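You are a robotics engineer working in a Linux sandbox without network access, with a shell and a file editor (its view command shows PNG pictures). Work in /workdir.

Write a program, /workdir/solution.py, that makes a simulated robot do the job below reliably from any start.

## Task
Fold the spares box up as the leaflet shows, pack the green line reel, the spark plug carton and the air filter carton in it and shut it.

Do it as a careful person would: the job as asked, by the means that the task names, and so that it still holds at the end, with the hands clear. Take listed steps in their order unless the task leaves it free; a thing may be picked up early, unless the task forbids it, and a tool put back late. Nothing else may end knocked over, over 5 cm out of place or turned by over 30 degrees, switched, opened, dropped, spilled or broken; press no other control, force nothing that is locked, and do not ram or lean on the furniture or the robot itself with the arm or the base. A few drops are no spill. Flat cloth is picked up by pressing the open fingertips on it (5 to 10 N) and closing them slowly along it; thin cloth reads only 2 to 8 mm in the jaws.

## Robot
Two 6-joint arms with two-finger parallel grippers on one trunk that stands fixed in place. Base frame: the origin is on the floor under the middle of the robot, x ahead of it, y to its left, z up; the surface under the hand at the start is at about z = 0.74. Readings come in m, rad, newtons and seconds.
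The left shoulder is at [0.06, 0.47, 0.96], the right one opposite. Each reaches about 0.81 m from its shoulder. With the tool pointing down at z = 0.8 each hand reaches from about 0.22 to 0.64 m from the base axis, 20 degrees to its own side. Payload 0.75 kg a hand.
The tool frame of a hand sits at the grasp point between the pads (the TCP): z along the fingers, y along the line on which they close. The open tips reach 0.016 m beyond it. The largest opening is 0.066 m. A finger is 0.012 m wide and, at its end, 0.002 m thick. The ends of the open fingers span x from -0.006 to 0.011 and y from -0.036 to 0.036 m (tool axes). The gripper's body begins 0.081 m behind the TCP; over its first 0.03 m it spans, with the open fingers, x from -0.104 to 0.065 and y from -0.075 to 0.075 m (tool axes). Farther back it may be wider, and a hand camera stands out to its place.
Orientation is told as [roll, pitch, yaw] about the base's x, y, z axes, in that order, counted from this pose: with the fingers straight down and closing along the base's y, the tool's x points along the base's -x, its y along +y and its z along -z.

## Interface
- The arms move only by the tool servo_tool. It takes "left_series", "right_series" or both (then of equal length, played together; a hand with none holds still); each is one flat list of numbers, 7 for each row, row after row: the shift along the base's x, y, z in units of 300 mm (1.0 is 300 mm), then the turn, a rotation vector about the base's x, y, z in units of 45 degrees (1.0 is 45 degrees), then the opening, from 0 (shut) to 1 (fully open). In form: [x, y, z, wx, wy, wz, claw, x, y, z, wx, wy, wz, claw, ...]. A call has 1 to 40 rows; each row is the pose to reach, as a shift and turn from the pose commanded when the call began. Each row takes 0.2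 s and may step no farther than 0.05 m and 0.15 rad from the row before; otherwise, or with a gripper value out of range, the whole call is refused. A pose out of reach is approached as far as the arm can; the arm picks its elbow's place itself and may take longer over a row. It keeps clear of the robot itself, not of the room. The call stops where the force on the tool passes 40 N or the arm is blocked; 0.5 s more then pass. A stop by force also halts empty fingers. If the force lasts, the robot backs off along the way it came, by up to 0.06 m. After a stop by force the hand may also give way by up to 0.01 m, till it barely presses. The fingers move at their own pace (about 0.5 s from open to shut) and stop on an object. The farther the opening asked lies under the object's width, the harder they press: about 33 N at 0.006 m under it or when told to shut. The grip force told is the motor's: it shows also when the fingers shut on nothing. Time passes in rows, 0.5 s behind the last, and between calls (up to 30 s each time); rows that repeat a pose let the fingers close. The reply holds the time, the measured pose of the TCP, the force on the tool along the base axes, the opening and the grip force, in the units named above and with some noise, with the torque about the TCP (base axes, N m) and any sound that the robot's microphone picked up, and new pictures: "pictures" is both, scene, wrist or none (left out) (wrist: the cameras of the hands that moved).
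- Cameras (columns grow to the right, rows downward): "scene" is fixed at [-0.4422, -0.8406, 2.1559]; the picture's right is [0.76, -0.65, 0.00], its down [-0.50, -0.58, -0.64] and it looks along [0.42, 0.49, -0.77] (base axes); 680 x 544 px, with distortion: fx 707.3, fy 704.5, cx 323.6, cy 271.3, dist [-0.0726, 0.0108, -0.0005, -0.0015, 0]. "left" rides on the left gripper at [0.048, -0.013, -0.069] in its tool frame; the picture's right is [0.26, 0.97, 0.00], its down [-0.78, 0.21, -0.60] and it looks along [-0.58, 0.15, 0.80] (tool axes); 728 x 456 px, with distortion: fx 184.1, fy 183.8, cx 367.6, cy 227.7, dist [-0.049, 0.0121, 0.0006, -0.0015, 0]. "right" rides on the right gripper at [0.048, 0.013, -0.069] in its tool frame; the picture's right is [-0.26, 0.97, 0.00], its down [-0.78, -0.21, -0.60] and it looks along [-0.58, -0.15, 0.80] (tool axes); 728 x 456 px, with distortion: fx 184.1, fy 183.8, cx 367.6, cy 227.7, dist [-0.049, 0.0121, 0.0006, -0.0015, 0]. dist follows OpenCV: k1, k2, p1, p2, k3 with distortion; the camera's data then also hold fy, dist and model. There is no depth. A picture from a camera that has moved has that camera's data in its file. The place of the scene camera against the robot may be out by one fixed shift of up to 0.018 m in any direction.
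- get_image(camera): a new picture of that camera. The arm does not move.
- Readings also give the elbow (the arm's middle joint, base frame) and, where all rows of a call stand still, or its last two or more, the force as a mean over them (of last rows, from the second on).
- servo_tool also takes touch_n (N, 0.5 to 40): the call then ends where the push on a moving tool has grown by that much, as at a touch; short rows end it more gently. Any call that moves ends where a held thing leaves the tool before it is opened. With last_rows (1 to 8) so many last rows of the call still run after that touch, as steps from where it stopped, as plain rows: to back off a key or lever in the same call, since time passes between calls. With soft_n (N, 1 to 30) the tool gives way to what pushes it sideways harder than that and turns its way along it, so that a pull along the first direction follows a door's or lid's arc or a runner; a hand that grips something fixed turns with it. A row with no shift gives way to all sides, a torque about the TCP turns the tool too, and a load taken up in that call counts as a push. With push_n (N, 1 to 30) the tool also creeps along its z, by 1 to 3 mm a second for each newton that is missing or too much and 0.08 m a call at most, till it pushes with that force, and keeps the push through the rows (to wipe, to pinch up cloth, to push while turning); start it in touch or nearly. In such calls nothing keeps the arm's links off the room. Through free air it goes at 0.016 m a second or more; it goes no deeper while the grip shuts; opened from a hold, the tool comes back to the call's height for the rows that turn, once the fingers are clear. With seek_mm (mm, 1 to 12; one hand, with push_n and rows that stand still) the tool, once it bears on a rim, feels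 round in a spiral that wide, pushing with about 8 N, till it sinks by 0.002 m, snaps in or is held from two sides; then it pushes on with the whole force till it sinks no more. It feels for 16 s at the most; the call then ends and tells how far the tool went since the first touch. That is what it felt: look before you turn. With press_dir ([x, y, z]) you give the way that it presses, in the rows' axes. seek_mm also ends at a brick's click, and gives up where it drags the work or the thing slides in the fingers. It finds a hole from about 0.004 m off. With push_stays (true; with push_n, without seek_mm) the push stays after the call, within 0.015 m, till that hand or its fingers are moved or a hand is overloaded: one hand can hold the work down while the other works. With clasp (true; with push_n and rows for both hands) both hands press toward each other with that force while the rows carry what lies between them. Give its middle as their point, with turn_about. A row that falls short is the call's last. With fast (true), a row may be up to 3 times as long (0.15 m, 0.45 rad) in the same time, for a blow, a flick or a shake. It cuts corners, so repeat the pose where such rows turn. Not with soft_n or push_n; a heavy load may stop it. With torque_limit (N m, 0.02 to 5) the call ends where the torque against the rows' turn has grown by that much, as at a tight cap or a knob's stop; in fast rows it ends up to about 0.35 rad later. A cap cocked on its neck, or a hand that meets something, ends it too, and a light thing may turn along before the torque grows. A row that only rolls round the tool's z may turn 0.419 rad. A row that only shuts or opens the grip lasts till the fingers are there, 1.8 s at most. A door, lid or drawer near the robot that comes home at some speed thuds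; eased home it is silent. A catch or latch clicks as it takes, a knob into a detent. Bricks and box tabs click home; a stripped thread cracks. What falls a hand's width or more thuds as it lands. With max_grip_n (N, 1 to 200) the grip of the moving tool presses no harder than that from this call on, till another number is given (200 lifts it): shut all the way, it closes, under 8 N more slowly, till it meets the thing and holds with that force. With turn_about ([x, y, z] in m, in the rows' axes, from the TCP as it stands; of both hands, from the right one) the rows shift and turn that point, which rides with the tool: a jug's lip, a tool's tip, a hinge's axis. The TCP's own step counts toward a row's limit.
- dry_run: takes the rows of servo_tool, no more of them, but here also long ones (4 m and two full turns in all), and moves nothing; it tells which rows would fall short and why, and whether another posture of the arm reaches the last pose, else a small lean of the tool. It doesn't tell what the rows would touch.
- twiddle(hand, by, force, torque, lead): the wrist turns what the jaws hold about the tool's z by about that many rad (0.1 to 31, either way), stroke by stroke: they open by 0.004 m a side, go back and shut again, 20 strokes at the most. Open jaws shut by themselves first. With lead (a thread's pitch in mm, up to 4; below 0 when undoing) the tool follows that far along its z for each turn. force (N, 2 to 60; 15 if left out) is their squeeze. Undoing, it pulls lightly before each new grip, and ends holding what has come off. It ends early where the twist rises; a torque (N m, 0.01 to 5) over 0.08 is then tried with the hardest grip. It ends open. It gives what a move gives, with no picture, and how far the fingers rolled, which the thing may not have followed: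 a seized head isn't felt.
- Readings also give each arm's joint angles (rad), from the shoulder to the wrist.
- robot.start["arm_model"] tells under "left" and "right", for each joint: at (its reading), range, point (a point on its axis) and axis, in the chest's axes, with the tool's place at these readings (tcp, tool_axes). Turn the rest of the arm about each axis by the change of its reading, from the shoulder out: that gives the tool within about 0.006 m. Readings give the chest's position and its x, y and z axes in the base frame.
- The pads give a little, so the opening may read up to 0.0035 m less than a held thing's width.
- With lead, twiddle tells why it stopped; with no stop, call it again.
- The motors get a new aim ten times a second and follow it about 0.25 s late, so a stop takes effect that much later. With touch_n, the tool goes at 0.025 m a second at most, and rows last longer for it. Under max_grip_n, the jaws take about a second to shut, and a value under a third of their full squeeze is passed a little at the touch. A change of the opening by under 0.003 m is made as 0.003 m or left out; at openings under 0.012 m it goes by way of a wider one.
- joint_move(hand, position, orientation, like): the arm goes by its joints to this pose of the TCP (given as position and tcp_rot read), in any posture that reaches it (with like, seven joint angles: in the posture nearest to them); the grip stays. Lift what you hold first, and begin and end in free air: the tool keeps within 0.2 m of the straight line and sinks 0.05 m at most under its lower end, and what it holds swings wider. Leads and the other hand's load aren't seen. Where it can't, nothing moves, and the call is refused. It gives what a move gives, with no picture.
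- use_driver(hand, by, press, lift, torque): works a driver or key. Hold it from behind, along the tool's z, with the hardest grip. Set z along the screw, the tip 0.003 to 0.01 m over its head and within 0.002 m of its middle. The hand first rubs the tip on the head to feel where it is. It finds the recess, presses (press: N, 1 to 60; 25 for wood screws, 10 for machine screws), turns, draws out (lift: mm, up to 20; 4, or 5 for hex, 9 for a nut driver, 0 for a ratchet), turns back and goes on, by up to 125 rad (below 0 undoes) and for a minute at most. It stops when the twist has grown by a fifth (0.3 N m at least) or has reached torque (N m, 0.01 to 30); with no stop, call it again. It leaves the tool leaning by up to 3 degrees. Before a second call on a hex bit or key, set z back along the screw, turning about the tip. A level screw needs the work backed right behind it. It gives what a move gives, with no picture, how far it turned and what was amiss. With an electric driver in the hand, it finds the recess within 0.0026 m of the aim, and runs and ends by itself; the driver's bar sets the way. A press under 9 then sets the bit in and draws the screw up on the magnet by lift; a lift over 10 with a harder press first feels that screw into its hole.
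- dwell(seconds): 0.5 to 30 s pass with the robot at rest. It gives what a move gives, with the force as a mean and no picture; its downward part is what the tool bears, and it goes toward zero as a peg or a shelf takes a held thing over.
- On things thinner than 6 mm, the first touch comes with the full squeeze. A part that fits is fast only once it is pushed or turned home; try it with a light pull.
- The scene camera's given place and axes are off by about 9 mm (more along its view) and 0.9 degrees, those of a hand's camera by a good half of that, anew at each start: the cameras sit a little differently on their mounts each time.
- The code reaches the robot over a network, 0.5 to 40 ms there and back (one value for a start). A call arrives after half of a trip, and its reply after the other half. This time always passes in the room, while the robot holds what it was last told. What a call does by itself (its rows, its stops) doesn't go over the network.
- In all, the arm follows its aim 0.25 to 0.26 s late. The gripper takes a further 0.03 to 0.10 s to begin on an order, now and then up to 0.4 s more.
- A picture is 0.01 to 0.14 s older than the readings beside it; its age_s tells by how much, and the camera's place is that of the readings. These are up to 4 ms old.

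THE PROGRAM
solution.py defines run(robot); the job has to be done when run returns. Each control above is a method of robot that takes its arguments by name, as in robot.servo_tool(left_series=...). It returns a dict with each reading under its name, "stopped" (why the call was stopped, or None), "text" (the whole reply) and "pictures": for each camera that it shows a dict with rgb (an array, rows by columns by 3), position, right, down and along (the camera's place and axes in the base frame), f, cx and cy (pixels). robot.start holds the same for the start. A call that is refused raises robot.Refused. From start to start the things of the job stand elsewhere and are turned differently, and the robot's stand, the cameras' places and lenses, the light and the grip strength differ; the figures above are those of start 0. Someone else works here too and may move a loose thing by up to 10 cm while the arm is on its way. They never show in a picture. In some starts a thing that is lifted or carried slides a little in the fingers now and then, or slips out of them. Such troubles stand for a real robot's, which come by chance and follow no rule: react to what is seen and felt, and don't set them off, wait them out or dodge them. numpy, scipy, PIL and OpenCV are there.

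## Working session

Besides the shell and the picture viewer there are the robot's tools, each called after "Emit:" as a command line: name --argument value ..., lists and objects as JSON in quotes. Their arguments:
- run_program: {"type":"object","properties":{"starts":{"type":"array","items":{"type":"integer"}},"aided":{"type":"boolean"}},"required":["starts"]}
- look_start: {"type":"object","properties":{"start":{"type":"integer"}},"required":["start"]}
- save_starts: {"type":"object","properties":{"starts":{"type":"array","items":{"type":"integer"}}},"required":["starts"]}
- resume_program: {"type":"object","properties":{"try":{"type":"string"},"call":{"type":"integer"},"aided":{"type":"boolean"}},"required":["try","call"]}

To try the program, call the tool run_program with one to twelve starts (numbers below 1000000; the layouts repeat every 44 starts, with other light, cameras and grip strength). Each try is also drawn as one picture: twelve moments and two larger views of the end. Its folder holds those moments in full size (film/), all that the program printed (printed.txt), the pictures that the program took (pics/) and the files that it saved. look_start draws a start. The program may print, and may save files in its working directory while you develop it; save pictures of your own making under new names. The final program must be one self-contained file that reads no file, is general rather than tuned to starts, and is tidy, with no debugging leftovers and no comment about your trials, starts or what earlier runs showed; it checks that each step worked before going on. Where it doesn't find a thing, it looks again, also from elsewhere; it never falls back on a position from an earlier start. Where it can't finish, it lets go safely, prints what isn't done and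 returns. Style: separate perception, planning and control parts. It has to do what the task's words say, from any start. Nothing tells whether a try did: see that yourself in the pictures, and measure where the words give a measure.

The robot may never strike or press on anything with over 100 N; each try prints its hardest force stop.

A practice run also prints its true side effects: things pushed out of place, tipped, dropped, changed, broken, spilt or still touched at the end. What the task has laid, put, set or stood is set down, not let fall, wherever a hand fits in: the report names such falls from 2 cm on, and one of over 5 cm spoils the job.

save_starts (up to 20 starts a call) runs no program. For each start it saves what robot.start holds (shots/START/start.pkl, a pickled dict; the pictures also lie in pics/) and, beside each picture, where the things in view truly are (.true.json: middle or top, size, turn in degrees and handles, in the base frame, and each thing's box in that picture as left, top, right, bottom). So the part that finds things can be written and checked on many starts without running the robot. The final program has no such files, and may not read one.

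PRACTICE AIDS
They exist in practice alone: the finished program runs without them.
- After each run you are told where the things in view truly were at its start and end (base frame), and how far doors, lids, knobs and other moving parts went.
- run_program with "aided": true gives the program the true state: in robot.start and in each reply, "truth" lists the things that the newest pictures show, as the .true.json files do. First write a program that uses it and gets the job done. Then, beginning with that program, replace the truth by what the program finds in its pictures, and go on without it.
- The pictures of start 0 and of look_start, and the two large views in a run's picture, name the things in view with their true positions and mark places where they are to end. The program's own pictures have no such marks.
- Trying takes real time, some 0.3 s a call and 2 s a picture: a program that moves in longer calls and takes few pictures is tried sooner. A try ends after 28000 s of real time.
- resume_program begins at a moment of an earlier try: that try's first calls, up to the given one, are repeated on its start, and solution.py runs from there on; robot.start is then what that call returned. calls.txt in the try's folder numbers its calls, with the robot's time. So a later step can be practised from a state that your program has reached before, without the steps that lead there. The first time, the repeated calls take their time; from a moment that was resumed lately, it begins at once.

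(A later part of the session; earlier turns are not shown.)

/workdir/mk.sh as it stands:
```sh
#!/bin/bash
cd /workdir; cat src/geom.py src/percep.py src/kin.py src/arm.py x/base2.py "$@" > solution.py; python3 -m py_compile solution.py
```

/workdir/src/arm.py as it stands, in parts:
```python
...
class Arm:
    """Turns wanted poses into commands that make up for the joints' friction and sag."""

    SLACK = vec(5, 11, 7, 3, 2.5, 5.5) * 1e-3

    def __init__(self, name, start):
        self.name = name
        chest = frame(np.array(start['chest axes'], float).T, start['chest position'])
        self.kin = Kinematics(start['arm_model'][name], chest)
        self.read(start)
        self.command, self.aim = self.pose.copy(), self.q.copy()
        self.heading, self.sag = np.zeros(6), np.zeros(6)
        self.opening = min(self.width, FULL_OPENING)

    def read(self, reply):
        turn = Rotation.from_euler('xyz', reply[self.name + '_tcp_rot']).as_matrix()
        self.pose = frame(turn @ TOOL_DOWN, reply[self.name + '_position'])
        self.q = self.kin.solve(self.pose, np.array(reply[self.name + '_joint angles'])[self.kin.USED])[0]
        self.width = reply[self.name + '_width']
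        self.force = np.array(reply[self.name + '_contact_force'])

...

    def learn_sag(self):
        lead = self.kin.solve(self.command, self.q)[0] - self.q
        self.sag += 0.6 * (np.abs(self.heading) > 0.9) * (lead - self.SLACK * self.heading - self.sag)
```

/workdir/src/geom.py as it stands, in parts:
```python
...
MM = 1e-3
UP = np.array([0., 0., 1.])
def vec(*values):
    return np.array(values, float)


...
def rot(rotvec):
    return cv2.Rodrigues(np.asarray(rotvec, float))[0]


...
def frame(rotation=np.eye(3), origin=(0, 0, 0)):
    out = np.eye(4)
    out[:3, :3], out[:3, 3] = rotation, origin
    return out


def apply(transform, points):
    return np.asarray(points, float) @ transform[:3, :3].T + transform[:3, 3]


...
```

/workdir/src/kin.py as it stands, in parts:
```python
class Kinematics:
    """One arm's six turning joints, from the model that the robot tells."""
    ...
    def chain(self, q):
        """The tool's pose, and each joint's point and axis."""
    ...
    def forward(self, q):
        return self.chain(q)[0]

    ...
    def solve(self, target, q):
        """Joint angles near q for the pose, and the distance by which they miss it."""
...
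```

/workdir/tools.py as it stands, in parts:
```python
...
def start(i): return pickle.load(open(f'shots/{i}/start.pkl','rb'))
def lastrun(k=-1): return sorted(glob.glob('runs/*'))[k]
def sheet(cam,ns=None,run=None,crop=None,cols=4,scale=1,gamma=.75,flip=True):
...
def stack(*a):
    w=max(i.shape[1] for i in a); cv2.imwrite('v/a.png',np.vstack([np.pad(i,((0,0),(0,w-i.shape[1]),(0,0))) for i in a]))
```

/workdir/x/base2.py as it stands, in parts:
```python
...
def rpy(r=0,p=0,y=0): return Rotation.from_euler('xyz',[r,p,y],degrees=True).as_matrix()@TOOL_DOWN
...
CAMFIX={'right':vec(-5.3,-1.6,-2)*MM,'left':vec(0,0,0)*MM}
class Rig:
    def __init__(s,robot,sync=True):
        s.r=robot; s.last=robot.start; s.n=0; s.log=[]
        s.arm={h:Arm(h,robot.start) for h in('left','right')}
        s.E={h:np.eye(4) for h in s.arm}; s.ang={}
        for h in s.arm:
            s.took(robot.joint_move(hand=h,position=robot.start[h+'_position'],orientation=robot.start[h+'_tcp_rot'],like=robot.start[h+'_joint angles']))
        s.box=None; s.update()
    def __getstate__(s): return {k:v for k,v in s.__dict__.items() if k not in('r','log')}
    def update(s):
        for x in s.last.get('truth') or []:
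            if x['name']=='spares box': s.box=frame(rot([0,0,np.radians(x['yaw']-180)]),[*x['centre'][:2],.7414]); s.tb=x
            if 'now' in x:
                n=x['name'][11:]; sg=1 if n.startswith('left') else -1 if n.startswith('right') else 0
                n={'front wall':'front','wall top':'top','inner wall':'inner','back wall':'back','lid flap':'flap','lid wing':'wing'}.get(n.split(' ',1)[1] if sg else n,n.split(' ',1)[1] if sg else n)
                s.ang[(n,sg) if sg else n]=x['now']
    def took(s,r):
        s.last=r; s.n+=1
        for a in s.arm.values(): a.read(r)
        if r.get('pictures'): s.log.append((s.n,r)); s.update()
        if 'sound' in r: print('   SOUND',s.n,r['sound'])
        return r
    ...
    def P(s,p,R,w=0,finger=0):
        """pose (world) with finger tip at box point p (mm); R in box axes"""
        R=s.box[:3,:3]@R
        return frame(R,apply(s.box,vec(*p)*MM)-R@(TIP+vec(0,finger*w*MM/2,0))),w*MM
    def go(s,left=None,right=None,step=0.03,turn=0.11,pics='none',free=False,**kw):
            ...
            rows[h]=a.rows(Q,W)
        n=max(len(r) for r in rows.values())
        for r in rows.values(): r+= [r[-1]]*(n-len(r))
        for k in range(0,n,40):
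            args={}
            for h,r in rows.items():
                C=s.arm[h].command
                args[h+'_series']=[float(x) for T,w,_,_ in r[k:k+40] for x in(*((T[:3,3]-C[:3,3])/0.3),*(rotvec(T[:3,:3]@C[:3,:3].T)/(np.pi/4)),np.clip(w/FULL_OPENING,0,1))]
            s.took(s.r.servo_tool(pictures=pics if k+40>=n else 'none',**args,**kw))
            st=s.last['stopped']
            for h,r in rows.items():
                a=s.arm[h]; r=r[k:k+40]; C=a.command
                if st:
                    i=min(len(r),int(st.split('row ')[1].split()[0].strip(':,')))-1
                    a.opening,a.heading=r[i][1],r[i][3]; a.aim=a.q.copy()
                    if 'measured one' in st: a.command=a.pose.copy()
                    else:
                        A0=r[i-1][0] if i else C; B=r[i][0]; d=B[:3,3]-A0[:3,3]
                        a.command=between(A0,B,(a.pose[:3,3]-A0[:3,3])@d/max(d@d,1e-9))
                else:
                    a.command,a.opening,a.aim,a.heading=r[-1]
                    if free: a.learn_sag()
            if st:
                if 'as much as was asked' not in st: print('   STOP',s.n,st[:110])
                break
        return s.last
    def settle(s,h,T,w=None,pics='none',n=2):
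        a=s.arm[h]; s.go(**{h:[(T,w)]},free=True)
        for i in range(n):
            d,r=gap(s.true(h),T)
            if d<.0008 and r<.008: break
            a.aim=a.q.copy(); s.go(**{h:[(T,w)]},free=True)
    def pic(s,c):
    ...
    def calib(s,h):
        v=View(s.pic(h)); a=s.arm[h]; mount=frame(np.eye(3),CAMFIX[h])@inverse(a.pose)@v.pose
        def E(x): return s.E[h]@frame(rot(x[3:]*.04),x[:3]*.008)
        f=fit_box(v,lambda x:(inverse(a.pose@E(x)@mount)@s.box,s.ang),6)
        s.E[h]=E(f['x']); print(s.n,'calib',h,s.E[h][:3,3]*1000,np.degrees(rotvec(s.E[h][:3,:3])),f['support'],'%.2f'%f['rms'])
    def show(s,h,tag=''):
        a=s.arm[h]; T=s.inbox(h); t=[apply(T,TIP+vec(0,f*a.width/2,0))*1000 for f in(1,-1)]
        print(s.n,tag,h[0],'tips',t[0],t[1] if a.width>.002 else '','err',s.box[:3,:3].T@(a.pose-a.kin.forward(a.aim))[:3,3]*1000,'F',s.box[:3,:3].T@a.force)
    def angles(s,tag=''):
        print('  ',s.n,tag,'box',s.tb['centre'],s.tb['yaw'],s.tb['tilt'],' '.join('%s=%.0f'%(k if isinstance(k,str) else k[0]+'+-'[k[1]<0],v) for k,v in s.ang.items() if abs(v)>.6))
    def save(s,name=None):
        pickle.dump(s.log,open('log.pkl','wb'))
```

Emit:
run_program --starts '[4]' --aided true

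```text
start 4: the program ran to its end; ended at 24 s after 22 calls; force stops 0; side effects: none; picture: runs/008_start4/film.png
truly, at the start (base frame, m): spares box middle [0.344, -0.099, 0.741], turned -167.0 degrees; green line reel middle [0.259, 0.156, 0.749], turned -105.0 degrees; spares box inside top [0.344, -0.101, 0.743], turned -167.0 degrees; spark plug carton middle [0.339, 0.193, 0.749], turned -78.0 degrees; air filter carton middle [0.423, 0.146, 0.748], turned -80.0 degrees; spares box inner wall middle [0.312, 0.043, 0.741], turned to 0.0 degrees (shut 90.0, open 0.0); spares box wall top middle [0.318, 0.018, 0.741], turned to -0.0 degrees (shut 90.0, open 0.0); spares box front wall middle [0.324, -0.007, 0.741], turned to -0.0 degrees (shut 90.0, open 0.0); spares box left front ear middle [0.425, 0.018, 0.741], turned to -0.0 degrees (shut 90.0, open 0.0); spares box right front ear middle [0.221, -0.028, 0.741], turned to -0.0 degrees (shut 90.0, open 0.0); spares box right side middle [0.242, -0.122, 0.741], turned to 0.0 degrees (shut 90.0, open 0.0); spares box right back ear middle [0.263, -0.213, 0.741], turned to 0.0 degrees (shut 90.0, open 0.0); spares box left side middle [0.446, -0.077, 0.741], turned to 0.0 degrees (shut 90.0, open 0.0); spares box back wall middle [0.364, -0.191, 0.741], turned to -0.0 degrees (shut 90.0, open 0.0); spares box right lid wing middle [0.293, -0.301, 0.741], turned to 0.0 degrees (shut 90.0, open 0.0); spares box left back ear middle [0.466, -0.168, 0.741], turned to 0.0 degrees (shut 90.0, open 0.0)
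truly, at the end (base frame, m): spares box middle [0.347, -0.094, 0.742], turned -167.0 degrees; green line reel middle [0.259, 0.156, 0.749], turned -105.0 degrees; spares box inside top [0.348, -0.096, 0.743], turned -167.0 degrees; spark plug carton middle [0.339, 0.193, 0.749], turned -78.0 degrees; air filter carton middle [0.423, 0.146, 0.748], turned -80.0 degrees; spares box right side middle [0.246, -0.117, 0.742], turned to 0.0 degrees (shut 90.0, open 0.0); spares box back wall middle [0.368, -0.186, 0.741], turned to -0.0 degrees (shut 90.0, open 0.0); spares box front wall middle [0.327, -0.002, 0.742], turned to 0.0 degrees (shut 90.0, open 0.0); spares box right back ear middle [0.266, -0.208, 0.742], turned to 0.0 degrees (shut 90.0, open 0.0); spares box right front ear middle [0.225, -0.022, 0.742], turned to 0.0 degrees (shut 90.0, open 0.0); spares box wall top middle [0.321, 0.023, 0.742], turned to -0.0 degrees (shut 90.0, open 0.0); spares box left side middle [0.449, -0.072, 0.742], turned to 0.0 degrees (shut 90.0, open 0.0); spares box inner wall middle [0.316, 0.048, 0.742], turned to -0.0 degrees (shut 90.0, open 0.0); spares box left back ear middle [0.469, -0.163, 0.742], turned to 0.0 degrees (shut 90.0, open 0.0); spares box left front ear middle [0.428, 0.023, 0.742], turned to 0.0 degrees (shut 90.0, open 0.0); spares box lid middle [0.387, -0.273, 0.741], turned to 0.0 degrees (shut 90.0, open 0.0)
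truly, parts that move: spares box inner wall turns from 90 (shut) to 0 (open) degrees: 0 at the start, 0 to 0 on the way, -0 at the end; spares box wall top turns from 90 (shut) to 0 (open) degrees: -0 at the start, -0 to -0 on the way, -0 at the end; spares box front wall turns from 90 (shut) to 0 (open) degrees: -0 at the start, -0 to -0 on the way, 0 at the end; spares box left front ear turns from 90 (shut) to 0 (open) degrees: -0 at the start, -0 to -0 on the way, 0 at the end; spares box right front ear turns from 90 (shut) to 0 (open) degrees: -0 at the start, -0 to -0 on the way, 0 at the end; spares box right side turns from 90 (shut) to 0 (open) degrees: 0 at the start, 0 to 0 on the way, 0 at the end; spares box right back ear turns from 90 (shut) to 0 (open) degrees: 0 at the start, 0 to 0 on the way, 0 at the end; spares box left side turns from 90 (shut) to 0 (open) degrees: 0 at the start, 0 to 0 on the way, 0 at the end
s [0.8 6.9 3.9] err [-1.4 -4.   2.7 -0.2  4.2  2.4] sag [ 10.8 -17.5 -16.7  -2.9   3.2  10. ] h [-1  1  1  1 -1 -1] F [-0.7 -1.6  1.3]
10 0 z2.5 cmd-pos [0.8 6.9 2.6] err [-0.8 -7.3  3.5 -2.   5.2  4.2] sag [ 10.8 -17.5 -16.7  -2.9   3.2  10. ] h [-1  1  1  1 -1 -1] F [-1.8 -3.3  5.7]
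11 -4 z2.5 cmd-pos [ 0.3  6.2 -1.2] err [ -0.7 -13.2  -2.7  -2.   17.3   4.3] sag [ 10.8 -17.5 -16.7  -2.9   3.2  10. ] h [-1  1  1  1 -1 -1] F [-5.5 -8.4 14.1]
12 -8 z2.7 cmd-pos [ 0.5  6.  -5. ] err [  0.3 -21.6  -4.9  -3.8  26.3   6.6] sag [ 10.8 -17.5 -16.7  -2.9   3.2  10. ] h [-1  1  1  1 -1 -1] F [ -5.5 -10.4  21.2]
13 -12 z2.5 cmd-pos [-0.3  5.  -8.3] err [ -0.2 -27.  -11.1  -2.6  33.1   5.2] sag [ 10.8 -17.5 -16.7  -2.9   3.2  10. ] h [-1  1  0  1 -1 -1] F [ -7.5 -11.2  24.7]
14 -8 z2.5 cmd-pos [-0.4  4.9  5.2] err [  0.5 -17.  -13.1  -4.9  14.4   6.6] sag [ 10.8 -17.5 -16.7  -2.9   3.2  10. ] h [-1 -1  1  1  1 -1] F [ 1.6 -0.6  7.7]
15 -4 z2.6 cmd-pos [-0.8  4.3  8.7] err [ -0.1  -9.1 -11.5  -2.9   3.5   6.6] sag [ 10.8 -17.5 -16.7  -2.9   3.2  10. ] h [-1 -1  1  1  1 -1] F [3.5 4.5 2.8]
16 0 z2.7 cmd-pos [ 0.9  6.5 12.4] err [ 0.5 -3.4 -5.3 -3.5  1.6  8.5] sag [ 10.8 -17.5 -16.7  -2.9   3.2  10. ] h [-1 -1  1  1  1 -1] F [ 3.3  2.7 -2.3]
17 4 z3.8 cmd-pos [ 1.4  7.2 15.2] err [ 0.2  2.9 -5.  -2.8 -0.1  5.8] sag [ 10.8 -17.5 -16.7  -2.9   3.2  10. ] h [-1 -1  1  1  1 -1] F [ 2.9  3.4 -2.4]
18 8 z7.8 cmd-pos [ 2.5  7.6 15.4] err [ 2.1  3.3 -5.8 -4.   5.2  8.4] sag [ 10.8 -17.5 -16.7  -2.9   3.2  10. ] h [-1 -1  1  1  1 -1] F [ 2.5  3.5 -2.9]
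19 12 z10.5 cmd-pos [ 3.4  8.9 17.1] err [ 2.3  5.5 -4.2 -4.2  5.7  8.7] sag [ 10.8 -17.5 -16.7  -2.9   3.2  10. ] h [-1 -1  1  1  1 -1] F [ 1.9  1.9 -2.7]
20 -7 z2.7 cmd-pos [ 1.7  5.  -4.1] err [  2.  -19.9  -3.8   2.   22.3   2.2] sag [ 10.8 -17.5 -16.7  -2.9   3.2  10. ] h [-1  1  1  1 -1 -1] F [-4.4 -7.  17.1]
21 push z2.8 cmd-pos [ 1.8  5.  -4.2] err [  2.1 -20.2  -3.5   2.   22.4   2.4] sag [ 10.8 -17.5 -16.7  -2.9   3.2  10. ] h [-1  1  1  1 -1 -1] F [-2.1 -3.9  6.6]
t_grasp_force: 26.1
right_joint angles: [0.967, 0.644, 0.0, 1.677, 0.0, 0.82, -0.829]
right_elbow: [0.1892, -0.282, 1.164]
right joints allow a turn about the tool's z of: [3.84, -2.094]
chest position: [-0.0002, -0.0001, 0.9599]
chest axes: [[1.0, 0.0, 0.0001], [0.0, 1.0, 0.0], [-0.0001, 0.0, 1.0]]
22 20 z25.9 cmd-pos [ 6.  10.5 11.1] err [  2.7 -12.2  -2.    2.4  22.    4.9] sag [ 10.8 -17.5 -16.7  -2.9   3.2  10. ] h [-1 -1  0  1  1 -1] F [-0.7 -1.1 -3. ]
```

```bash
cd /workdir; head -8 runs/008_start4/printed.txt; cat runs/008_start4/calls.txt | head -4; python3 -c "
from tools import *
d=start(4); print(d['right_position'],d['right_tcp_rot'])"
```

```text
2  z311.5 cmd-pos [-0.3 -0.3  2.7] err [ 0.1  4.4  2.7 -0.8 -1.8 -0.1] sag [0. 0. 0. 0. 0. 0.] h [0 0 0 0 0 0] F [0.2 0.8 1.5]
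3  z60.4 cmd-pos [2.6 0.3 3. ] err [ 0.3 15.2 11.6  0.6 -5.5  3.8] sag [-0.2 -9.1 -7.  -0.4  3.3 -2.3] h [-1  1  1  1 -1 -1] F [-0.1  0.6  1.6]
4 30 z26.8 cmd-pos [3.1 1.8 2.4] err [-2.1  5.6  3.1  3.5  7.7 -4.6] sag [  1.1 -12.5  -8.8  -2.4  -1.3   0.5] h [-1  1  1  1 -1 -1] F [-0.6  1.1  1. ]
5 40 z37.4 cmd-pos [ 7.3  9.3 17.1] err [-3.2  1.7  7.9  2.4 -4.5 -6. ] sag [  3.  -13.5 -13.5  -3.9   1.4   4.1] h [-1 -1 -1  1  1 -1] F [-1.8  0.4 -2.4]
6 12 z12.2 cmd-pos [1.3 3.  2.4] err [-3.9 -1.5  2.1  0.2 -3.4 -6.4] sag [  5.4 -12.6 -14.8  -4.    3.5   7.9] h [-1  1  1  1 -1 -1] F [0.2 0.6 1.8]
7 12 z10.3 cmd-pos [0.3 3.8 4.2] err [-4.5  2.2  3.2  0.2 -8.2 -7. ] sag [  8.1 -13.9 -16.7  -4.1   8.4  12.1] h [-1  1  1  1 -1 -1] F [0.9 0.8 1.3]
8 14 z10.7 cmd-pos [ 3.2 10.8 17. ] err [-4.6  5.9  3.  -2.   8.6  3.5] sag [ 10.8 -17.5 -16.7  -2.9   3.2  10. ] h [-1 -1  1  1  1 -1] F [ 1.5  1.9 -2.9]
9 4 z5.2 cmd-pos [0.8 6.9 3.9] err [-1.4 -4.   2.7 -0.2  4.2  2.4] sag [ 10.8 -17.5 -16.7  -2.9   3.2  10. ] h [-1  1  1  1 -1 -1] F [-0.7 -1.6  1.3]
1 0.8 s joint_move
2 1.5 s joint_move
3 5.5 s servo_tool
4 6.5 s servo_tool
[0.2713, -0.0995, 1.0716] [-0.019, 0.012, 0.005]
```

```bash
cd /workdir; python3 - <<'E'
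s=open('src/arm.py').read()
i=s.index('    def learn_sag')
s=s[:i]+'''    def learn_sag(self, before):
        """After a move through free air: joints that slid, or stuck short of their aim, tell their sag."""
        error = self.q - self.aim
        telling = ((self.q - before) * self.heading > 1.5e-3) | (error * self.heading < 0)
        self.sag -= 0.6 * telling * (np.abs(self.heading) > 0.9) * np.clip(error, -0.02, 0.02)

    def rebase(self):
        """The next rows start from where the joints are, with no direction of travel."""
        self.aim, self.heading = self.q.copy(), np.zeros(6)
'''
s=s.replace("self.heading, self.sag = np.zeros(6), np.zeros(6)","self.heading, self.sag = np.zeros(6), np.zeros(6)")
open('src/arm.py','w').write(s)
s=open('x/base2.py').read()
s=s.replace("""        for h in s.arm:
            s.took(robot.joint_move(hand=h,position=robot.start[h+'_position'],orientation=robot.start[h+'_tcp_rot'],like=robot.start[h+'_joint angles']))
""","")
s=s.replace("            s.took(s.r.servo_tool(","            before={h:s.arm[h].q.copy() for h in rows}\n            s.took(s.r.servo_tool(").replace("a.learn_sag()","a.learn_sag(before[h])").replace("a.aim=a.q.copy(); s.go(","a.rebase(); s.go(")
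open('x/base2.py','w').write(s)
E
cat > x/e5.py <<'E'
def run(robot):
    g=Rig(robot); h='right'; a=g.arm[h]; rng=np.random.default_rng(1)
    def sh(t):
        print(g.n,t,'e',(a.pose-a.kin.forward(a.aim))[:3,3]*1000,'err',np.round((a.q-a.aim)*1000).astype(int),'sag',np.round(a.sag*1000).astype(int),'h',np.round(a.heading).astype(int))
    for k in range(8):
        T=g.P((rng.uniform(-100,100),rng.uniform(-100,100),rng.uniform(20,70)),rpy(rng.uniform(-20,20),rng.uniform(-20,20),rng.uniform(0,90)),0)
        g.go(right=[T],free=True); sh('far')
        for i in range(2): a.rebase(); g.go(right=[T],free=True); sh('   ')
        T[0][:3,3]+=rng.uniform(-.01,.01,3); g.go(right=[T],free=True,step=.003); sh('nr ')
E
./mk.sh x/e5.py
```

```text
(no output)
```

Emit:
run_program --starts '[4]' --aided true

```text
start 4: the program ran to its end; ended at 37 s after 32 calls; force stops 0; side effects: none; picture: runs/009_start4/film.png
truly, at the start (base frame, m): spares box middle [0.344, -0.099, 0.741], turned -167.0 degrees; green line reel middle [0.259, 0.156, 0.749], turned -105.0 degrees; spares box inside top [0.344, -0.101, 0.743], turned -167.0 degrees; spark plug carton middle [0.339, 0.193, 0.749], turned -78.0 degrees; air filter carton middle [0.423, 0.146, 0.748], turned -80.0 degrees; spares box inner wall middle [0.312, 0.043, 0.741], turned to 0.0 degrees (shut 90.0, open 0.0); spares box wall top middle [0.318, 0.018, 0.741], turned to -0.0 degrees (shut 90.0, open 0.0); spares box front wall middle [0.324, -0.007, 0.741], turned to -0.0 degrees (shut 90.0, open 0.0); spares box left front ear middle [0.425, 0.018, 0.741], turned to -0.0 degrees (shut 90.0, open 0.0); spares box right front ear middle [0.221, -0.028, 0.741], turned to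 -0.0 degrees (shut 90.0, open 0.0); spares box right side middle [0.242, -0.122, 0.741], turned to 0.0 degrees (shut 90.0, open 0.0); spares box right back ear middle [0.263, -0.213, 0.741], turned to 0.0 degrees (shut 90.0, open 0.0); spares box left side middle [0.446, -0.077, 0.741], turned to 0.0 degrees (shut 90.0, open 0.0); spares box back wall middle [0.364, -0.191, 0.741], turned to -0.0 degrees (shut 90.0, open 0.0); spares box right lid wing middle [0.293, -0.301, 0.741], turned to 0.0 degrees (shut 90.0, open 0.0); spares box left back ear middle [0.466, -0.168, 0.741], turned to 0.0 degrees (shut 90.0, open 0.0)
truly, at the end (base frame, m): spares box middle [0.344, -0.099, 0.741], turned -167.0 degrees; green line reel middle [0.259, 0.156, 0.749], turned -105.0 degrees; spares box inside top [0.344, -0.101, 0.743], turned -167.0 degrees; spark plug carton middle [0.339, 0.193, 0.749], turned -78.0 degrees; air filter carton middle [0.423, 0.146, 0.748], turned -80.0 degrees; spares box front wall middle [0.324, -0.007, 0.741], turned to -0.0 degrees (shut 90.0, open 0.0); spares box left front ear middle [0.425, 0.018, 0.741], turned to -0.0 degrees (shut 90.0, open 0.0); spares box wall top middle [0.318, 0.018, 0.741], turned to -0.0 degrees (shut 90.0, open 0.0); spares box left side middle [0.446, -0.077, 0.741], turned to 0.0 degrees (shut 90.0, open 0.0); spares box inner wall middle [0.312, 0.043, 0.741], turned to 0.0 degrees (shut 90.0, open 0.0); spares box right front ear middle [0.221, -0.028, 0.741], turned to -0.0 degrees (shut 90.0, open 0.0); spares box right side middle [0.242, -0.122, 0.741], turned to 0.0 degrees (shut 90.0, open 0.0); spares box back wall middle [0.364, -0.191, 0.741], turned to -0.0 degrees (shut 90.0, open 0.0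); spares box left back ear middle [0.466, -0.168, 0.741], turned to 0.0 degrees (shut 90.0, open 0.0); spares box right back ear middle [0.263, -0.213, 0.741], turned to 0.0 degrees (shut 90.0, open 0.0); spares box lid middle [0.384, -0.278, 0.741], turned to -0.0 degrees (shut 90.0, open 0.0)
truly, parts that move: spares box inner wall turns from 90 (shut) to 0 (open) degrees: 0 at the start, 0 to 0 on the way, 0 at the end; spares box wall top turns from 90 (shut) to 0 (open) degrees: -0 at the start, -0 to -0 on the way, -0 at the end; spares box front wall turns from 90 (shut) to 0 (open) degrees: -0 at the start, -0 to -0 on the way, -0 at the end; spares box left front ear turns from 90 (shut) to 0 (open) degrees: -0 at the start, -0 to -0 on the way, -0 at the end; spares box right front ear turns from 90 (shut) to 0 (open) degrees: -0 at the start, -0 to -0 on the way, -0 at the end; spares box right side turns from 90 (shut) to 0 (open) degrees: 0 at the start, 0 to 0 on the way, 0 at the end; spares box right back ear turns from 90 (shut) to 0 (open) degrees: 0 at the start, 0 to 0 on the way, 0 at the end; spares box left side turns from 90 (shut) to 0 (open) degrees: 0 at the start, 0 to 0 on the way, 0 at the end
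 -1 -1]
9 far e [0.7 3.9 5.9] err [ -3   1 -31  30  43 -30] sag [  8   6 -18 -13   1  26] h [-1 -1  1  1 -1 -1]
10     e [0.  2.  4.2] err [ -4  -1 -20  26  31 -17] sag [ 10   6  -6 -25 -11  36] h [ 1  0  1 -1 -1  1]
11     e [-1.4 -1.2  1.1] err [ -3  -2  -4  16  17 -15] sag [ 11   6  -3 -34 -22  44] h [ 1  1  1 -1 -1  1]
12 nr  e [-1.7 -0.5  0. ] err [ 1  2 -6  8 17 -5] sag [ 11   5   0 -34 -32  47] h [-1  1 -1  1  1 -1]
13 far e [ 0.2 -0.2  0.5] err [-1 -3  3  4 -3  7] sag [ 12   6  -1 -37 -30  43] h [-1 -1  1  1 -1  1]
14     e [-0.4 -1.5 -1.1] err [-3  0  4  6 -2 -9] sag [ 14   6  -4 -41 -29  49] h [ 1  1 -1 -1  1 -1]
15     e [-0.9 -0.3 -1.3] err [ 1  2  1 -1 -1  0] sag [ 13   6  -5 -40 -29  49] h [ 1  0 -1 -1  1  1]
16 nr  e [ 0.3  0.3 -1.1] err [ 0  5 -4 -1  2 -2] sag [ 13   3  -3 -40 -30  50] h [-1 -1 -1 -1  1  1]
17 far e [-0.3  1.   0.3] err [ -2 -10  16  -2 -30   2] sag [ 14   9 -12 -39 -18  49] h [ 1  1 -1 -1  1  1]
18     e [ 0.4  1.  -0.7] err [ -3  -4  10  -2 -23   1] sag [ 16  12 -18 -38  -6  48] h [ 1  1 -1  1  1 -1]
19     e [-1.5  1.   0.2] err [ 4 -1  1  0 -2  2] sag [ 13  12 -18 -38  -5  48] h [ 1  1 -1  1  1  0]
20 nr  e [0.3 3.9 1.2] err [  2   5 -15   4   7   3] sag [ 12   9  -9 -40  -9  47] h [-1 -1  1  1  1 -1]
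21 far e [ 0.4 -2.9 -4.5] err [  1   2  17 -14 -16  23] sag [ 12   8 -19 -32   1  35] h [-1  1 -1  1  1 -1]
22     e [ 0.8  0.5 -1.1] err [  1   8 -10  -4   7  10] sag [ 12   3 -13 -30  -4  28] h [-1 -1 -1  1  1 -1]
23     e [ 0.6  0.5 -1.6] err [ 1  7 -6 -4  3 10] sag [ 12  -1 -10 -27  -6  23] h [ 0 -1  1  1 -1 -1]
24 nr  e [-0.9  0.7 -1.2] err [ 2  1  2  1 -5  1] sag [ 10  -1 -11 -27  -6  22] h [-1 -1  1 -1  0 -1]
25 far e [ 1.2 -1.5  2.3] err [-1 -5 -2 -9  8  8] sag [ 11   1 -10 -22  -6  17] h [-1 -1  1  1  1 -1]
26     e [-0.5 -2.2  1.4] err [-1 -6  6 -5  3  5] sag [ 11   5 -13 -19  -7  14] h [ 1  1  1  1 -1 -1]
27     e [-1.  -1.1  0. ] err [-1 -1  3  1  3 -2] sag [ 11   6 -15 -19  -9  15] h [ 1  1 -1  1 -1 -1]
28 nr  e [ 1.7  1.4 -0.5] err [  0   8 -12  -1   6   0] sag [ 11   1  -8 -19 -13  15] h [-1 -1  1 -1 -1 -1]
29 far e [-4.3  0.4 -1.8] err [ 4  1  3 10  4 -3] sag [  9   0  -9 -25 -13  17] h [ 1  1 -1 -1  1 -1]
30     e [ 0.5  1.4 -1.2] err [-1  4 -5  3 -3 -8] sag [  9   0  -6 -27 -11  22] h [-1 -1 -1 -1 -1  1]
31     e [ 0.3  0.1 -1.7] err [-1  5 -3  1  0 -1] sag [  9  -3  -4 -28 -11  22] h [ 0 -1  1 -1  1  1]
32 nr  e [-2.1 -0.8 -4. ] err [ 2  9 -3  3  6  1] sag [  8  -8  -3 -30 -15  22] h [-1 -1  1 -1 -1 -1]
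```

```bash
cd /workdir; python3 - <<'E'
s=open('x/base2.py').read()
s=s.replace("        s.box=None; s.update()","""        for h in s.arm:
            s.took(robot.joint_move(hand=h,position=robot.start[h+'_position'],orientation=robot.start[h+'_tcp_rot'],like=robot.start[h+'_joint angles']))
        s.box=None; s.update()""")
open('x/base2.py','w').write(s)
E
cat > x/e5.py <<'E'
def run(robot):
    g=Rig(robot); rng=np.random.default_rng(1); out=[]
    for a in g.arm.values(): a.SLACK=np.zeros(6)
    for k in range(70):
        w={}
        for h,s in(('left',1),('right',-1)):
            a=g.arm[h]
            while True:
                T=frame(rot(np.r_[rng.uniform(-.65,.65,2),0])@rpy(0,0,-s*rng.uniform(-40,130)),(rng.uniform(.28,.42),s*rng.uniform(.16,.3),rng.uniform(.86,.93)))
                q,m=a.kin.solve(T,a.q)
                if m<1e-4 and q[4]>.35 and q[2]>.3: break
            w[h]=[(T,0.)]
        g.go(**w,step=.04,turn=.13)
        out.append({h:(a.command.copy(),a.q.copy(),a.aim.copy(),a.heading.copy(),a.force.copy(),g.last['stopped']) for h,a in g.arm.items()})
        if k%2:
            for h,a in g.arm.items(): w[h]=[(a.kin.forward(a.aim+rng.choice([-1,1],6)*vec(.025,.03,.03,.03,.03,.03)),0.)]
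            g.go(**w,step=.005)
            out.append({h:(a.command.copy(),a.q.copy(),a.aim.copy(),a.heading.copy(),a.force.copy(),g.last['stopped']) for h,a in g.arm.items()})
    pickle.dump((robot.start['arm_model'],out),open('fr.pkl','wb'))
E
./mk.sh x/e5.py
```

```text
(no output)
```

Emit:
run_program --starts '[15]' --aided true

```text
start 15: the program ran to its end; ended at 262 s after 107 calls; force stops 0; side effects: none; picture: runs/010_start15/film.png
truly, at the start (base frame, m): spares box middle [0.491, -0.14, 0.741], turned 176.0 degrees; green line reel middle [0.364, 0.173, 0.749], turned -78.0 degrees; spares box inside top [0.491, -0.142, 0.743], turned 176.0 degrees; spark plug carton middle [0.501, 0.159, 0.749], turned -108.0 degrees; air filter carton middle [0.567, 0.151, 0.748], turned -106.0 degrees; spares box right side middle [0.387, -0.133, 0.741], turned to 0.0 degrees (shut 90.0, open 0.0); spares box right front ear middle [0.393, -0.037, 0.741], turned to -0.0 degrees (shut 90.0, open 0.0); spares box right back ear middle [0.382, -0.227, 0.741], turned to 0.0 degrees (shut 90.0, open 0.0); spares box front wall middle [0.497, -0.046, 0.741], turned to -0.0 degrees (shut 90.0, open 0.0); spares box inner wall middle [0.5, 0.005, 0.741], turned to 0.0 degrees (shut 90.0, open 0.0); spares box back wall middle [0.485, -0.234, 0.741], turned to -0.0 degrees (shut 90.0, open 0.0); spares box wall top middle [0.499, -0.02, 0.741], turned to -0.0 degrees (shut 90.0, open 0.0); spares box right lid wing middle [0.386, -0.32, 0.741], turned to 0.0 degrees (shut 90.0, open 0.0); spares box lid middle [0.48, -0.323, 0.741], turned to -0.0 degrees (shut 90.0, open 0.0); spares box left side middle [0.595, -0.146, 0.741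], turned to 0.0 degrees (shut 90.0, open 0.0); spares box left front ear middle [0.601, -0.05, 0.741], turned to -0.0 degrees (shut 90.0, open 0.0)
truly, at the end (base frame, m): spares box middle [0.491, -0.14, 0.741], turned 176.0 degrees; green line reel middle [0.364, 0.173, 0.749], turned -78.0 degrees; spares box inside top [0.491, -0.142, 0.743], turned 176.0 degrees; spark plug carton middle [0.501, 0.159, 0.749], turned -108.0 degrees; air filter carton middle [0.567, 0.151, 0.748], turned -106.0 degrees; spares box right back ear middle [0.382, -0.227, 0.741], turned to 0.0 degrees (shut 90.0, open 0.0); spares box right side middle [0.387, -0.133, 0.741], turned to 0.0 degrees (shut 90.0, open 0.0); spares box back wall middle [0.485, -0.234, 0.741], turned to -0.0 degrees (shut 90.0, open 0.0); spares box right lid wing middle [0.386, -0.32, 0.741], turned to 0.0 degrees (shut 90.0, open 0.0); spares box right front ear middle [0.393, -0.037, 0.741], turned to -0.0 degrees (shut 90.0, open 0.0); spares box lid middle [0.48, -0.323, 0.741], turned to -0.0 degrees (shut 90.0, open 0.0); spares box front wall middle [0.497, -0.046, 0.741], turned to -0.0 degrees (shut 90.0, open 0.0); spares box wall top middle [0.499, -0.02, 0.741], turned to -0.0 degrees (shut 90.0, open 0.0); spares box left back ear middle [0.589, -0.24, 0.741], turned to 0.0 degrees (shut 90.0, open 0.0); spares box left side middle [0.595, -0.146, 0.741], turned to 0.0 degrees (shut 90.0, open 0.0); spares box inner wall middle [0.5, 0.005, 0.741], turned to 0.0 degrees (shut 90.0, open 0.0)
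truly, parts that move: spares box right side turns from 90 (shut) to 0 (open) degrees: 0 at the start, 0 to 0 on the way, 0 at the end; spares box right front ear turns from 90 (shut) to 0 (open) degrees: -0 at the start, -0 to -0 on the way, -0 at the end; spares box right back ear turns from 90 (shut) to 0 (open) degrees: 0 at the start, 0 to 0 on the way, 0 at the end; spares box front wall turns from 90 (shut) to 0 (open) degrees: -0 at the start, -0 to -0 on the way, -0 at the end; spares box inner wall turns from 90 (shut) to 0 (open) degrees: 0 at the start, 0 to 0 on the way, 0 at the end; spares box back wall turns from 90 (shut) to 0 (open) degrees: -0 at the start, -0 to -0 on the way, -0 at the end; spares box wall top turns from 90 (shut) to 0 (open) degrees: -0 at the start, -0 to -0 on the way, -0 at the end; spares box right lid wing turns from 90 (shut) to 0 (open) degrees: 0 at the start, 0 to 0 on the way, 0 at the end
```

```bash
cd /workdir; cat > t5.py <<'E'
from tools import *
for f in ['src/geom.py','src/kin.py']: exec(open(f).read())
np.set_printoptions(precision=1,suppress=True,linewidth=200)
m,out=pickle.load(open(lastrun()+'/fr.pkl','rb'))
for h in('left','right'):
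    K=Kinematics(m[h],frame(np.eye(3),[0,0,.96])); X=[];Y=[]
    for o in out:
        C,q,aim,hd,F,st=o[h]
        if st: break
        T,p,ax=K.chain(q)
        tq=lambda P: np.einsum('ij,ij->i',ax,np.cross(P-p,UP))
        X.append(np.stack([np.ones(6),hd,tq(p[2]),tq(p[4]),tq(apply(T,[0,0,-.12]))-tq(p[4]),tq(apply(T,[-.1,0,-.12]))-tq(apply(T,[0,0,-.12]))],1)); Y.append((aim-q)*1000)
    X=np.array(X);Y=np.array(Y); print(h,len(Y))
    for j,c in enumerate([[0,1],[1,2,3,4,0],[1,3,4,0],[1,4,5,0],[1,4,5,0],[1,5,0]]):
        A=X[:,j][:,c]; w=np.linalg.lstsq(A,Y[:,j],rcond=None)[0]; print(j,c,w,'res',(Y[:,j]-A@w).std().round(1),'raw',Y[:,j].std().round(1))
E
python3 t5.py
```

```text
left 105
0 [0, 1] [0.6 5. ] res 2.7 raw 5.7
1 [1, 2, 3, 4, 0] [ 11.2  67.2 -17.3 -17.5 -12.9] res 3.8 raw 10.9
2 [1, 3, 4, 0] [ 8.3 41.5 53.6  1.3] res 5.3 raw 9.8
3 [1, 4, 5, 0] [  3.2 123.   -1.8  -0.7] res 3.9 raw 6.1
4 [1, 4, 5, 0] [ 3.  40.   0.2  0.5] res 3.9 raw 5.2
5 [1, 5, 0] [ 5.9 16.8  1.4] res 5.2 raw 8.0
right 105
0 [0, 1] [-0.2  4.8] res 2.6 raw 5.4
1 [1, 2, 3, 4, 0] [ 9.7 47.3 -1.7 38.8 -9.6] res 3.9 raw 9.6
2 [1, 3, 4, 0] [  8.5  16.7 -18.1  -3.4] res 4.0 raw 9.5
3 [1, 4, 5, 0] [  3.7 135.4   5.5   1.2] res 4.3 raw 7.2
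4 [1, 4, 5, 0] [ 2.2 89.9  2.  -0.6] res 3.3 raw 4.6
5 [1, 5, 0] [ 7.5 11.  -0.8] res 5.3 raw 9.2
```

```bash
cd /workdir; sed -i 's/SLACK = vec(5, 11, 7, 3, 2.5, 5.5)/SLACK = vec(5, 10.5, 8, 3.3, 2.6, 6.3)/; s/self.heading, self.sag = np.zeros(6), np.zeros(6)/self.heading, self.sag = np.zeros(6), vec(0, -10, -4, 0, 0, 0) * 1e-3/; s/self.sag -= 0.6 \*/self.sag -= 0.5 */' src/arm.py
cat > x/e4.py <<'E'
CAMFIX['right']=vec(-5.3,-1.6,0)*MM
def run(robot):
    g=Rig(robot); h='right'
    g.go(left=[(frame(rpy(),(.3,.3,1.0)),None)],right=[g.P((-100,0,70),rpy(0,0,90),64)],free=True)
    g.calib(h)
    R=lambda t: rot([0,np.radians(t),0])@rpy(0,0,90)
    g.settle(h,*g.P((-133,0,12),R(-6),64,1)); g.calib(h); g.settle(h,*g.P((-133,0,12),R(-6),64,1)); g.show(h)
    g.go(right=[g.P((-133,0,-6),R(-6),64,1)],step=.004,pics='wrist'); g.show(h,'down')
    g.go(right=[g.P((-124,0,-6),R(-6),64,1)],step=.004,pics='wrist'); g.show(h,'push'); g.angles()
    b=g.box
    for t,w in ((-4,64),(-2,61),(0,58),(3,55),(8,52),(14,47),(20,40),(20,30),(20,20),(20,10),(20,0)):
        g.box=b
        g.go(right=[g.P((-63-min(64-w,9),0,-5),R(t),w,-1)]*2,pics='wrist'); g.show(h,'tilt%d'%t); g.angles()
    g.go(right=[g.P((-72,0,-4.5),R(20),62,-1)]*2,pics='both'); g.angles()
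    g.go(right=[g.P((-72,0,70),R(20),62,-1)],pics='both'); g.angles()
    g.save()
E
./mk.sh x/e4.py
```

```text
(no output)
```

Emit:
run_program --starts '[4]' --aided true

```text
start 4: the program ran to its end; ended at 25 s after 26 calls; force stops 0; side effects: none; picture: runs/011_start4/film.png
truly, at the start (base frame, m): spares box middle [0.344, -0.099, 0.741], turned -167.0 degrees; green line reel middle [0.259, 0.156, 0.749], turned -105.0 degrees; spares box inside top [0.344, -0.101, 0.743], turned -167.0 degrees; spark plug carton middle [0.339, 0.193, 0.749], turned -78.0 degrees; air filter carton middle [0.423, 0.146, 0.748], turned -80.0 degrees; spares box inner wall middle [0.312, 0.043, 0.741], turned to 0.0 degrees (shut 90.0, open 0.0); spares box wall top middle [0.318, 0.018, 0.741], turned to -0.0 degrees (shut 90.0, open 0.0); spares box front wall middle [0.324, -0.007, 0.741], turned to -0.0 degrees (shut 90.0, open 0.0); spares box left front ear middle [0.425, 0.018, 0.741], turned to -0.0 degrees (shut 90.0, open 0.0); spares box right front ear middle [0.221, -0.028, 0.741], turned to -0.0 degrees (shut 90.0, open 0.0); spares box right side middle [0.242, -0.122, 0.741], turned to 0.0 degrees (shut 90.0, open 0.0); spares box right back ear middle [0.263, -0.213, 0.741], turned to 0.0 degrees (shut 90.0, open 0.0); spares box left side middle [0.446, -0.077, 0.741], turned to 0.0 degrees (shut 90.0, open 0.0); spares box back wall middle [0.364, -0.191, 0.741], turned to -0.0 degrees (shut 90.0, open 0.0); spares box right lid wing middle [0.293, -0.301, 0.741], turned to 0.0 degrees (shut 90.0, open 0.0); spares box left back ear middle [0.466, -0.168, 0.741], turned to 0.0 degrees (shut 90.0, open 0.0)
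truly, at the end (base frame, m): spares box middle [0.344, -0.099, 0.741], turned -167.0 degrees; green line reel middle [0.259, 0.156, 0.749], turned -105.0 degrees; spares box inside top [0.344, -0.101, 0.743], turned -167.0 degrees; spark plug carton middle [0.339, 0.193, 0.749], turned -78.0 degrees; air filter carton middle [0.423, 0.146, 0.748], turned -80.0 degrees; spares box right side middle [0.242, -0.122, 0.741], turned to 0.0 degrees (shut 90.0, open 0.0); spares box right front ear middle [0.221, -0.028, 0.741], turned to -0.0 degrees (shut 90.0, open 0.0); spares box right back ear middle [0.263, -0.213, 0.741], turned to 0.0 degrees (shut 90.0, open 0.0); spares box front wall middle [0.324, -0.007, 0.741], turned to -0.0 degrees (shut 90.0, open 0.0); spares box back wall middle [0.364, -0.191, 0.741], turned to -0.0 degrees (shut 90.0, open 0.0); spares box wall top middle [0.318, 0.018, 0.741], turned to -0.0 degrees (shut 90.0, open 0.0); spares box inner wall middle [0.312, 0.043, 0.741], turned to 0.0 degrees (shut 90.0, open 0.0); spares box right lid wing middle [0.293, -0.301, 0.741], turned to 0.0 degrees (shut 90.0, open 0.0); spares box left side middle [0.446, -0.077, 0.741], turned to 0.0 degrees (shut 90.0, open 0.0); spares box lid middle [0.384, -0.278, 0.741], turned to -0.0 degrees (shut 90.0, open 0.0); spares box left front ear middle [0.425, 0.018, 0.741], turned to -0.0 degrees (shut 90.0, open 0.0)
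truly, parts that move: spares box inner wall turns from 90 (shut) to 0 (open) degrees: 0 at the start, 0 to 0 on the way, 0 at the end; spares box wall top turns from 90 (shut) to 0 (open) degrees: -0 at the start, -0 to -0 on the way, -0 at the end; spares box front wall turns from 90 (shut) to 0 (open) degrees: -0 at the start, -0 to -0 on the way, -0 at the end; spares box left front ear turns from 90 (shut) to 0 (open) degrees: -0 at the start, -0 to -0 on the way, -0 at the end; spares box right front ear turns from 90 (shut) to 0 (open) degrees: -0 at the start, -0 to -0 on the way, -0 at the end; spares box right side turns from 90 (shut) to 0 (open) degrees: 0 at the start, 0 to 0 on the way, 0 at the end; spares box right back ear turns from 90 (shut) to 0 (open) degrees: 0 at the start, 0 to 0 on the way, 0 at the end; spares box left side turns from 90 (shut) to 0 (open) degrees: 0 at the start, 0 to 0 on the way, 0 at the end
4 calib right [ 3.5 -1.4 -2.8] [ 0.8  0.3 -4.3] 141 0.37
8 calib right [ 2.4 -0.4 -1.7] [ 1.   0.2 -4.5] 135 0.31
11  r tips [-135.9   -4.5   30.3] [-70.1  -2.4  34.9] err [-1.5 -3.3 17.2] F [1.7 1.8 0.4]
12 down r tips [-136.    -4.6   30.2] [-70.2  -2.4  34.8] err [-1.6 -3.4 35.1] F [ 1.4  1.  -0.8]
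13 push r tips [-129.1   -3.5   29.8] [-63.3  -1.3  34.2] err [-3.7 -2.3 34.6] F [-2.3 -2.9  1.8]
   13  box [0.344, -0.099, 0.741] -167.0 0 
14 tilt-4 r tips [-130.4   -4.    26.2] [-64.4  -2.1  28.3] err [-2.1 -2.9 34.5] F [-2.1 -3.4  1. ]
   14  box [0.344, -0.099, 0.741] -167.0 0 
15 tilt-2 r tips [-129.5   -4.    28.8] [-68.5  -2.5  28.8] err [-2.2 -3.  34.8] F [-4.3 -2.5  0.6]
   15  box [0.344, -0.099, 0.741] -167.0 0 
16 tilt0 r tips [-129.8   -4.8   30.7] [-71.8  -3.4  28.6] err [-2.4 -3.9 34.6] F [-3.  -2.3  1.4]
   16  box [0.344, -0.099, 0.741] -167.0 0 
17 tilt3 r tips [-128.6   -4.5   33. ] [-73.8  -3.6  28.3] err [-1.3 -3.7 34.1] F [-3.4 -3.3  1. ]
   17  box [0.344, -0.099, 0.741] -167.0 0 
18 tilt8 r tips [-123.9   -4.2   35.4] [-72.6  -3.8  26.8] err [-0.2 -3.6 32.3] F [-4.2 -2.9  1.1]
   18  box [0.344, -0.099, 0.741] -167.0 0 
19 tilt14 r tips [-117.5   -5.1   38.2] [-72.2  -5.4  25.5] err [ 0.3 -4.7 30.9] F [-3.1 -3.6  0.8]
   19  box [0.344, -0.099, 0.741] -167.0 0 
20 tilt20 r tips [-109.9   -4.9   39.9] [-72.7  -5.6  25.2] err [-0.1 -4.6 30.3] F [-4.6 -2.8  0.9]
   20  box [0.344, -0.099, 0.741] -167.0 0 
21 tilt20 r tips [-102.3   -5.    35.8] [-74.5  -5.4  24.6] err [-1.9 -4.5 29.6] F [-3.9 -3.3  1.9]
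   21  box [0.344, -0.099, 0.741] -167.0 0 
22 tilt20 r tips [-94.1  -5.6  31.8] [-75.5  -5.8  24.4] err [-3.  -5.  29.2] F [-3.3 -2.8  1.5]
   22  box [0.344, -0.099, 0.741] -167.0 0 
23 tilt20 r tips [-84.6  -4.2  29. ] [-75.4  -4.3  25.3] err [-3.  -3.5 30.1] F [-4.5 -3.3  1.1]
   23  box [0.344, -0.099, 0.741] -167.0 0 
24 tilt20 r tips [-75.1  -5.3  24.8]  err [-2.7 -4.6 29.4] F [-4.5 -3.3  1.2]
   24  box [0.344, -0.099, 0.741] -167.0 0 
   25  box [0.344, -0.099, 0.741] -167.0 0 
   26  box [0.344, -0.099, 0.741] -167.0 0
```

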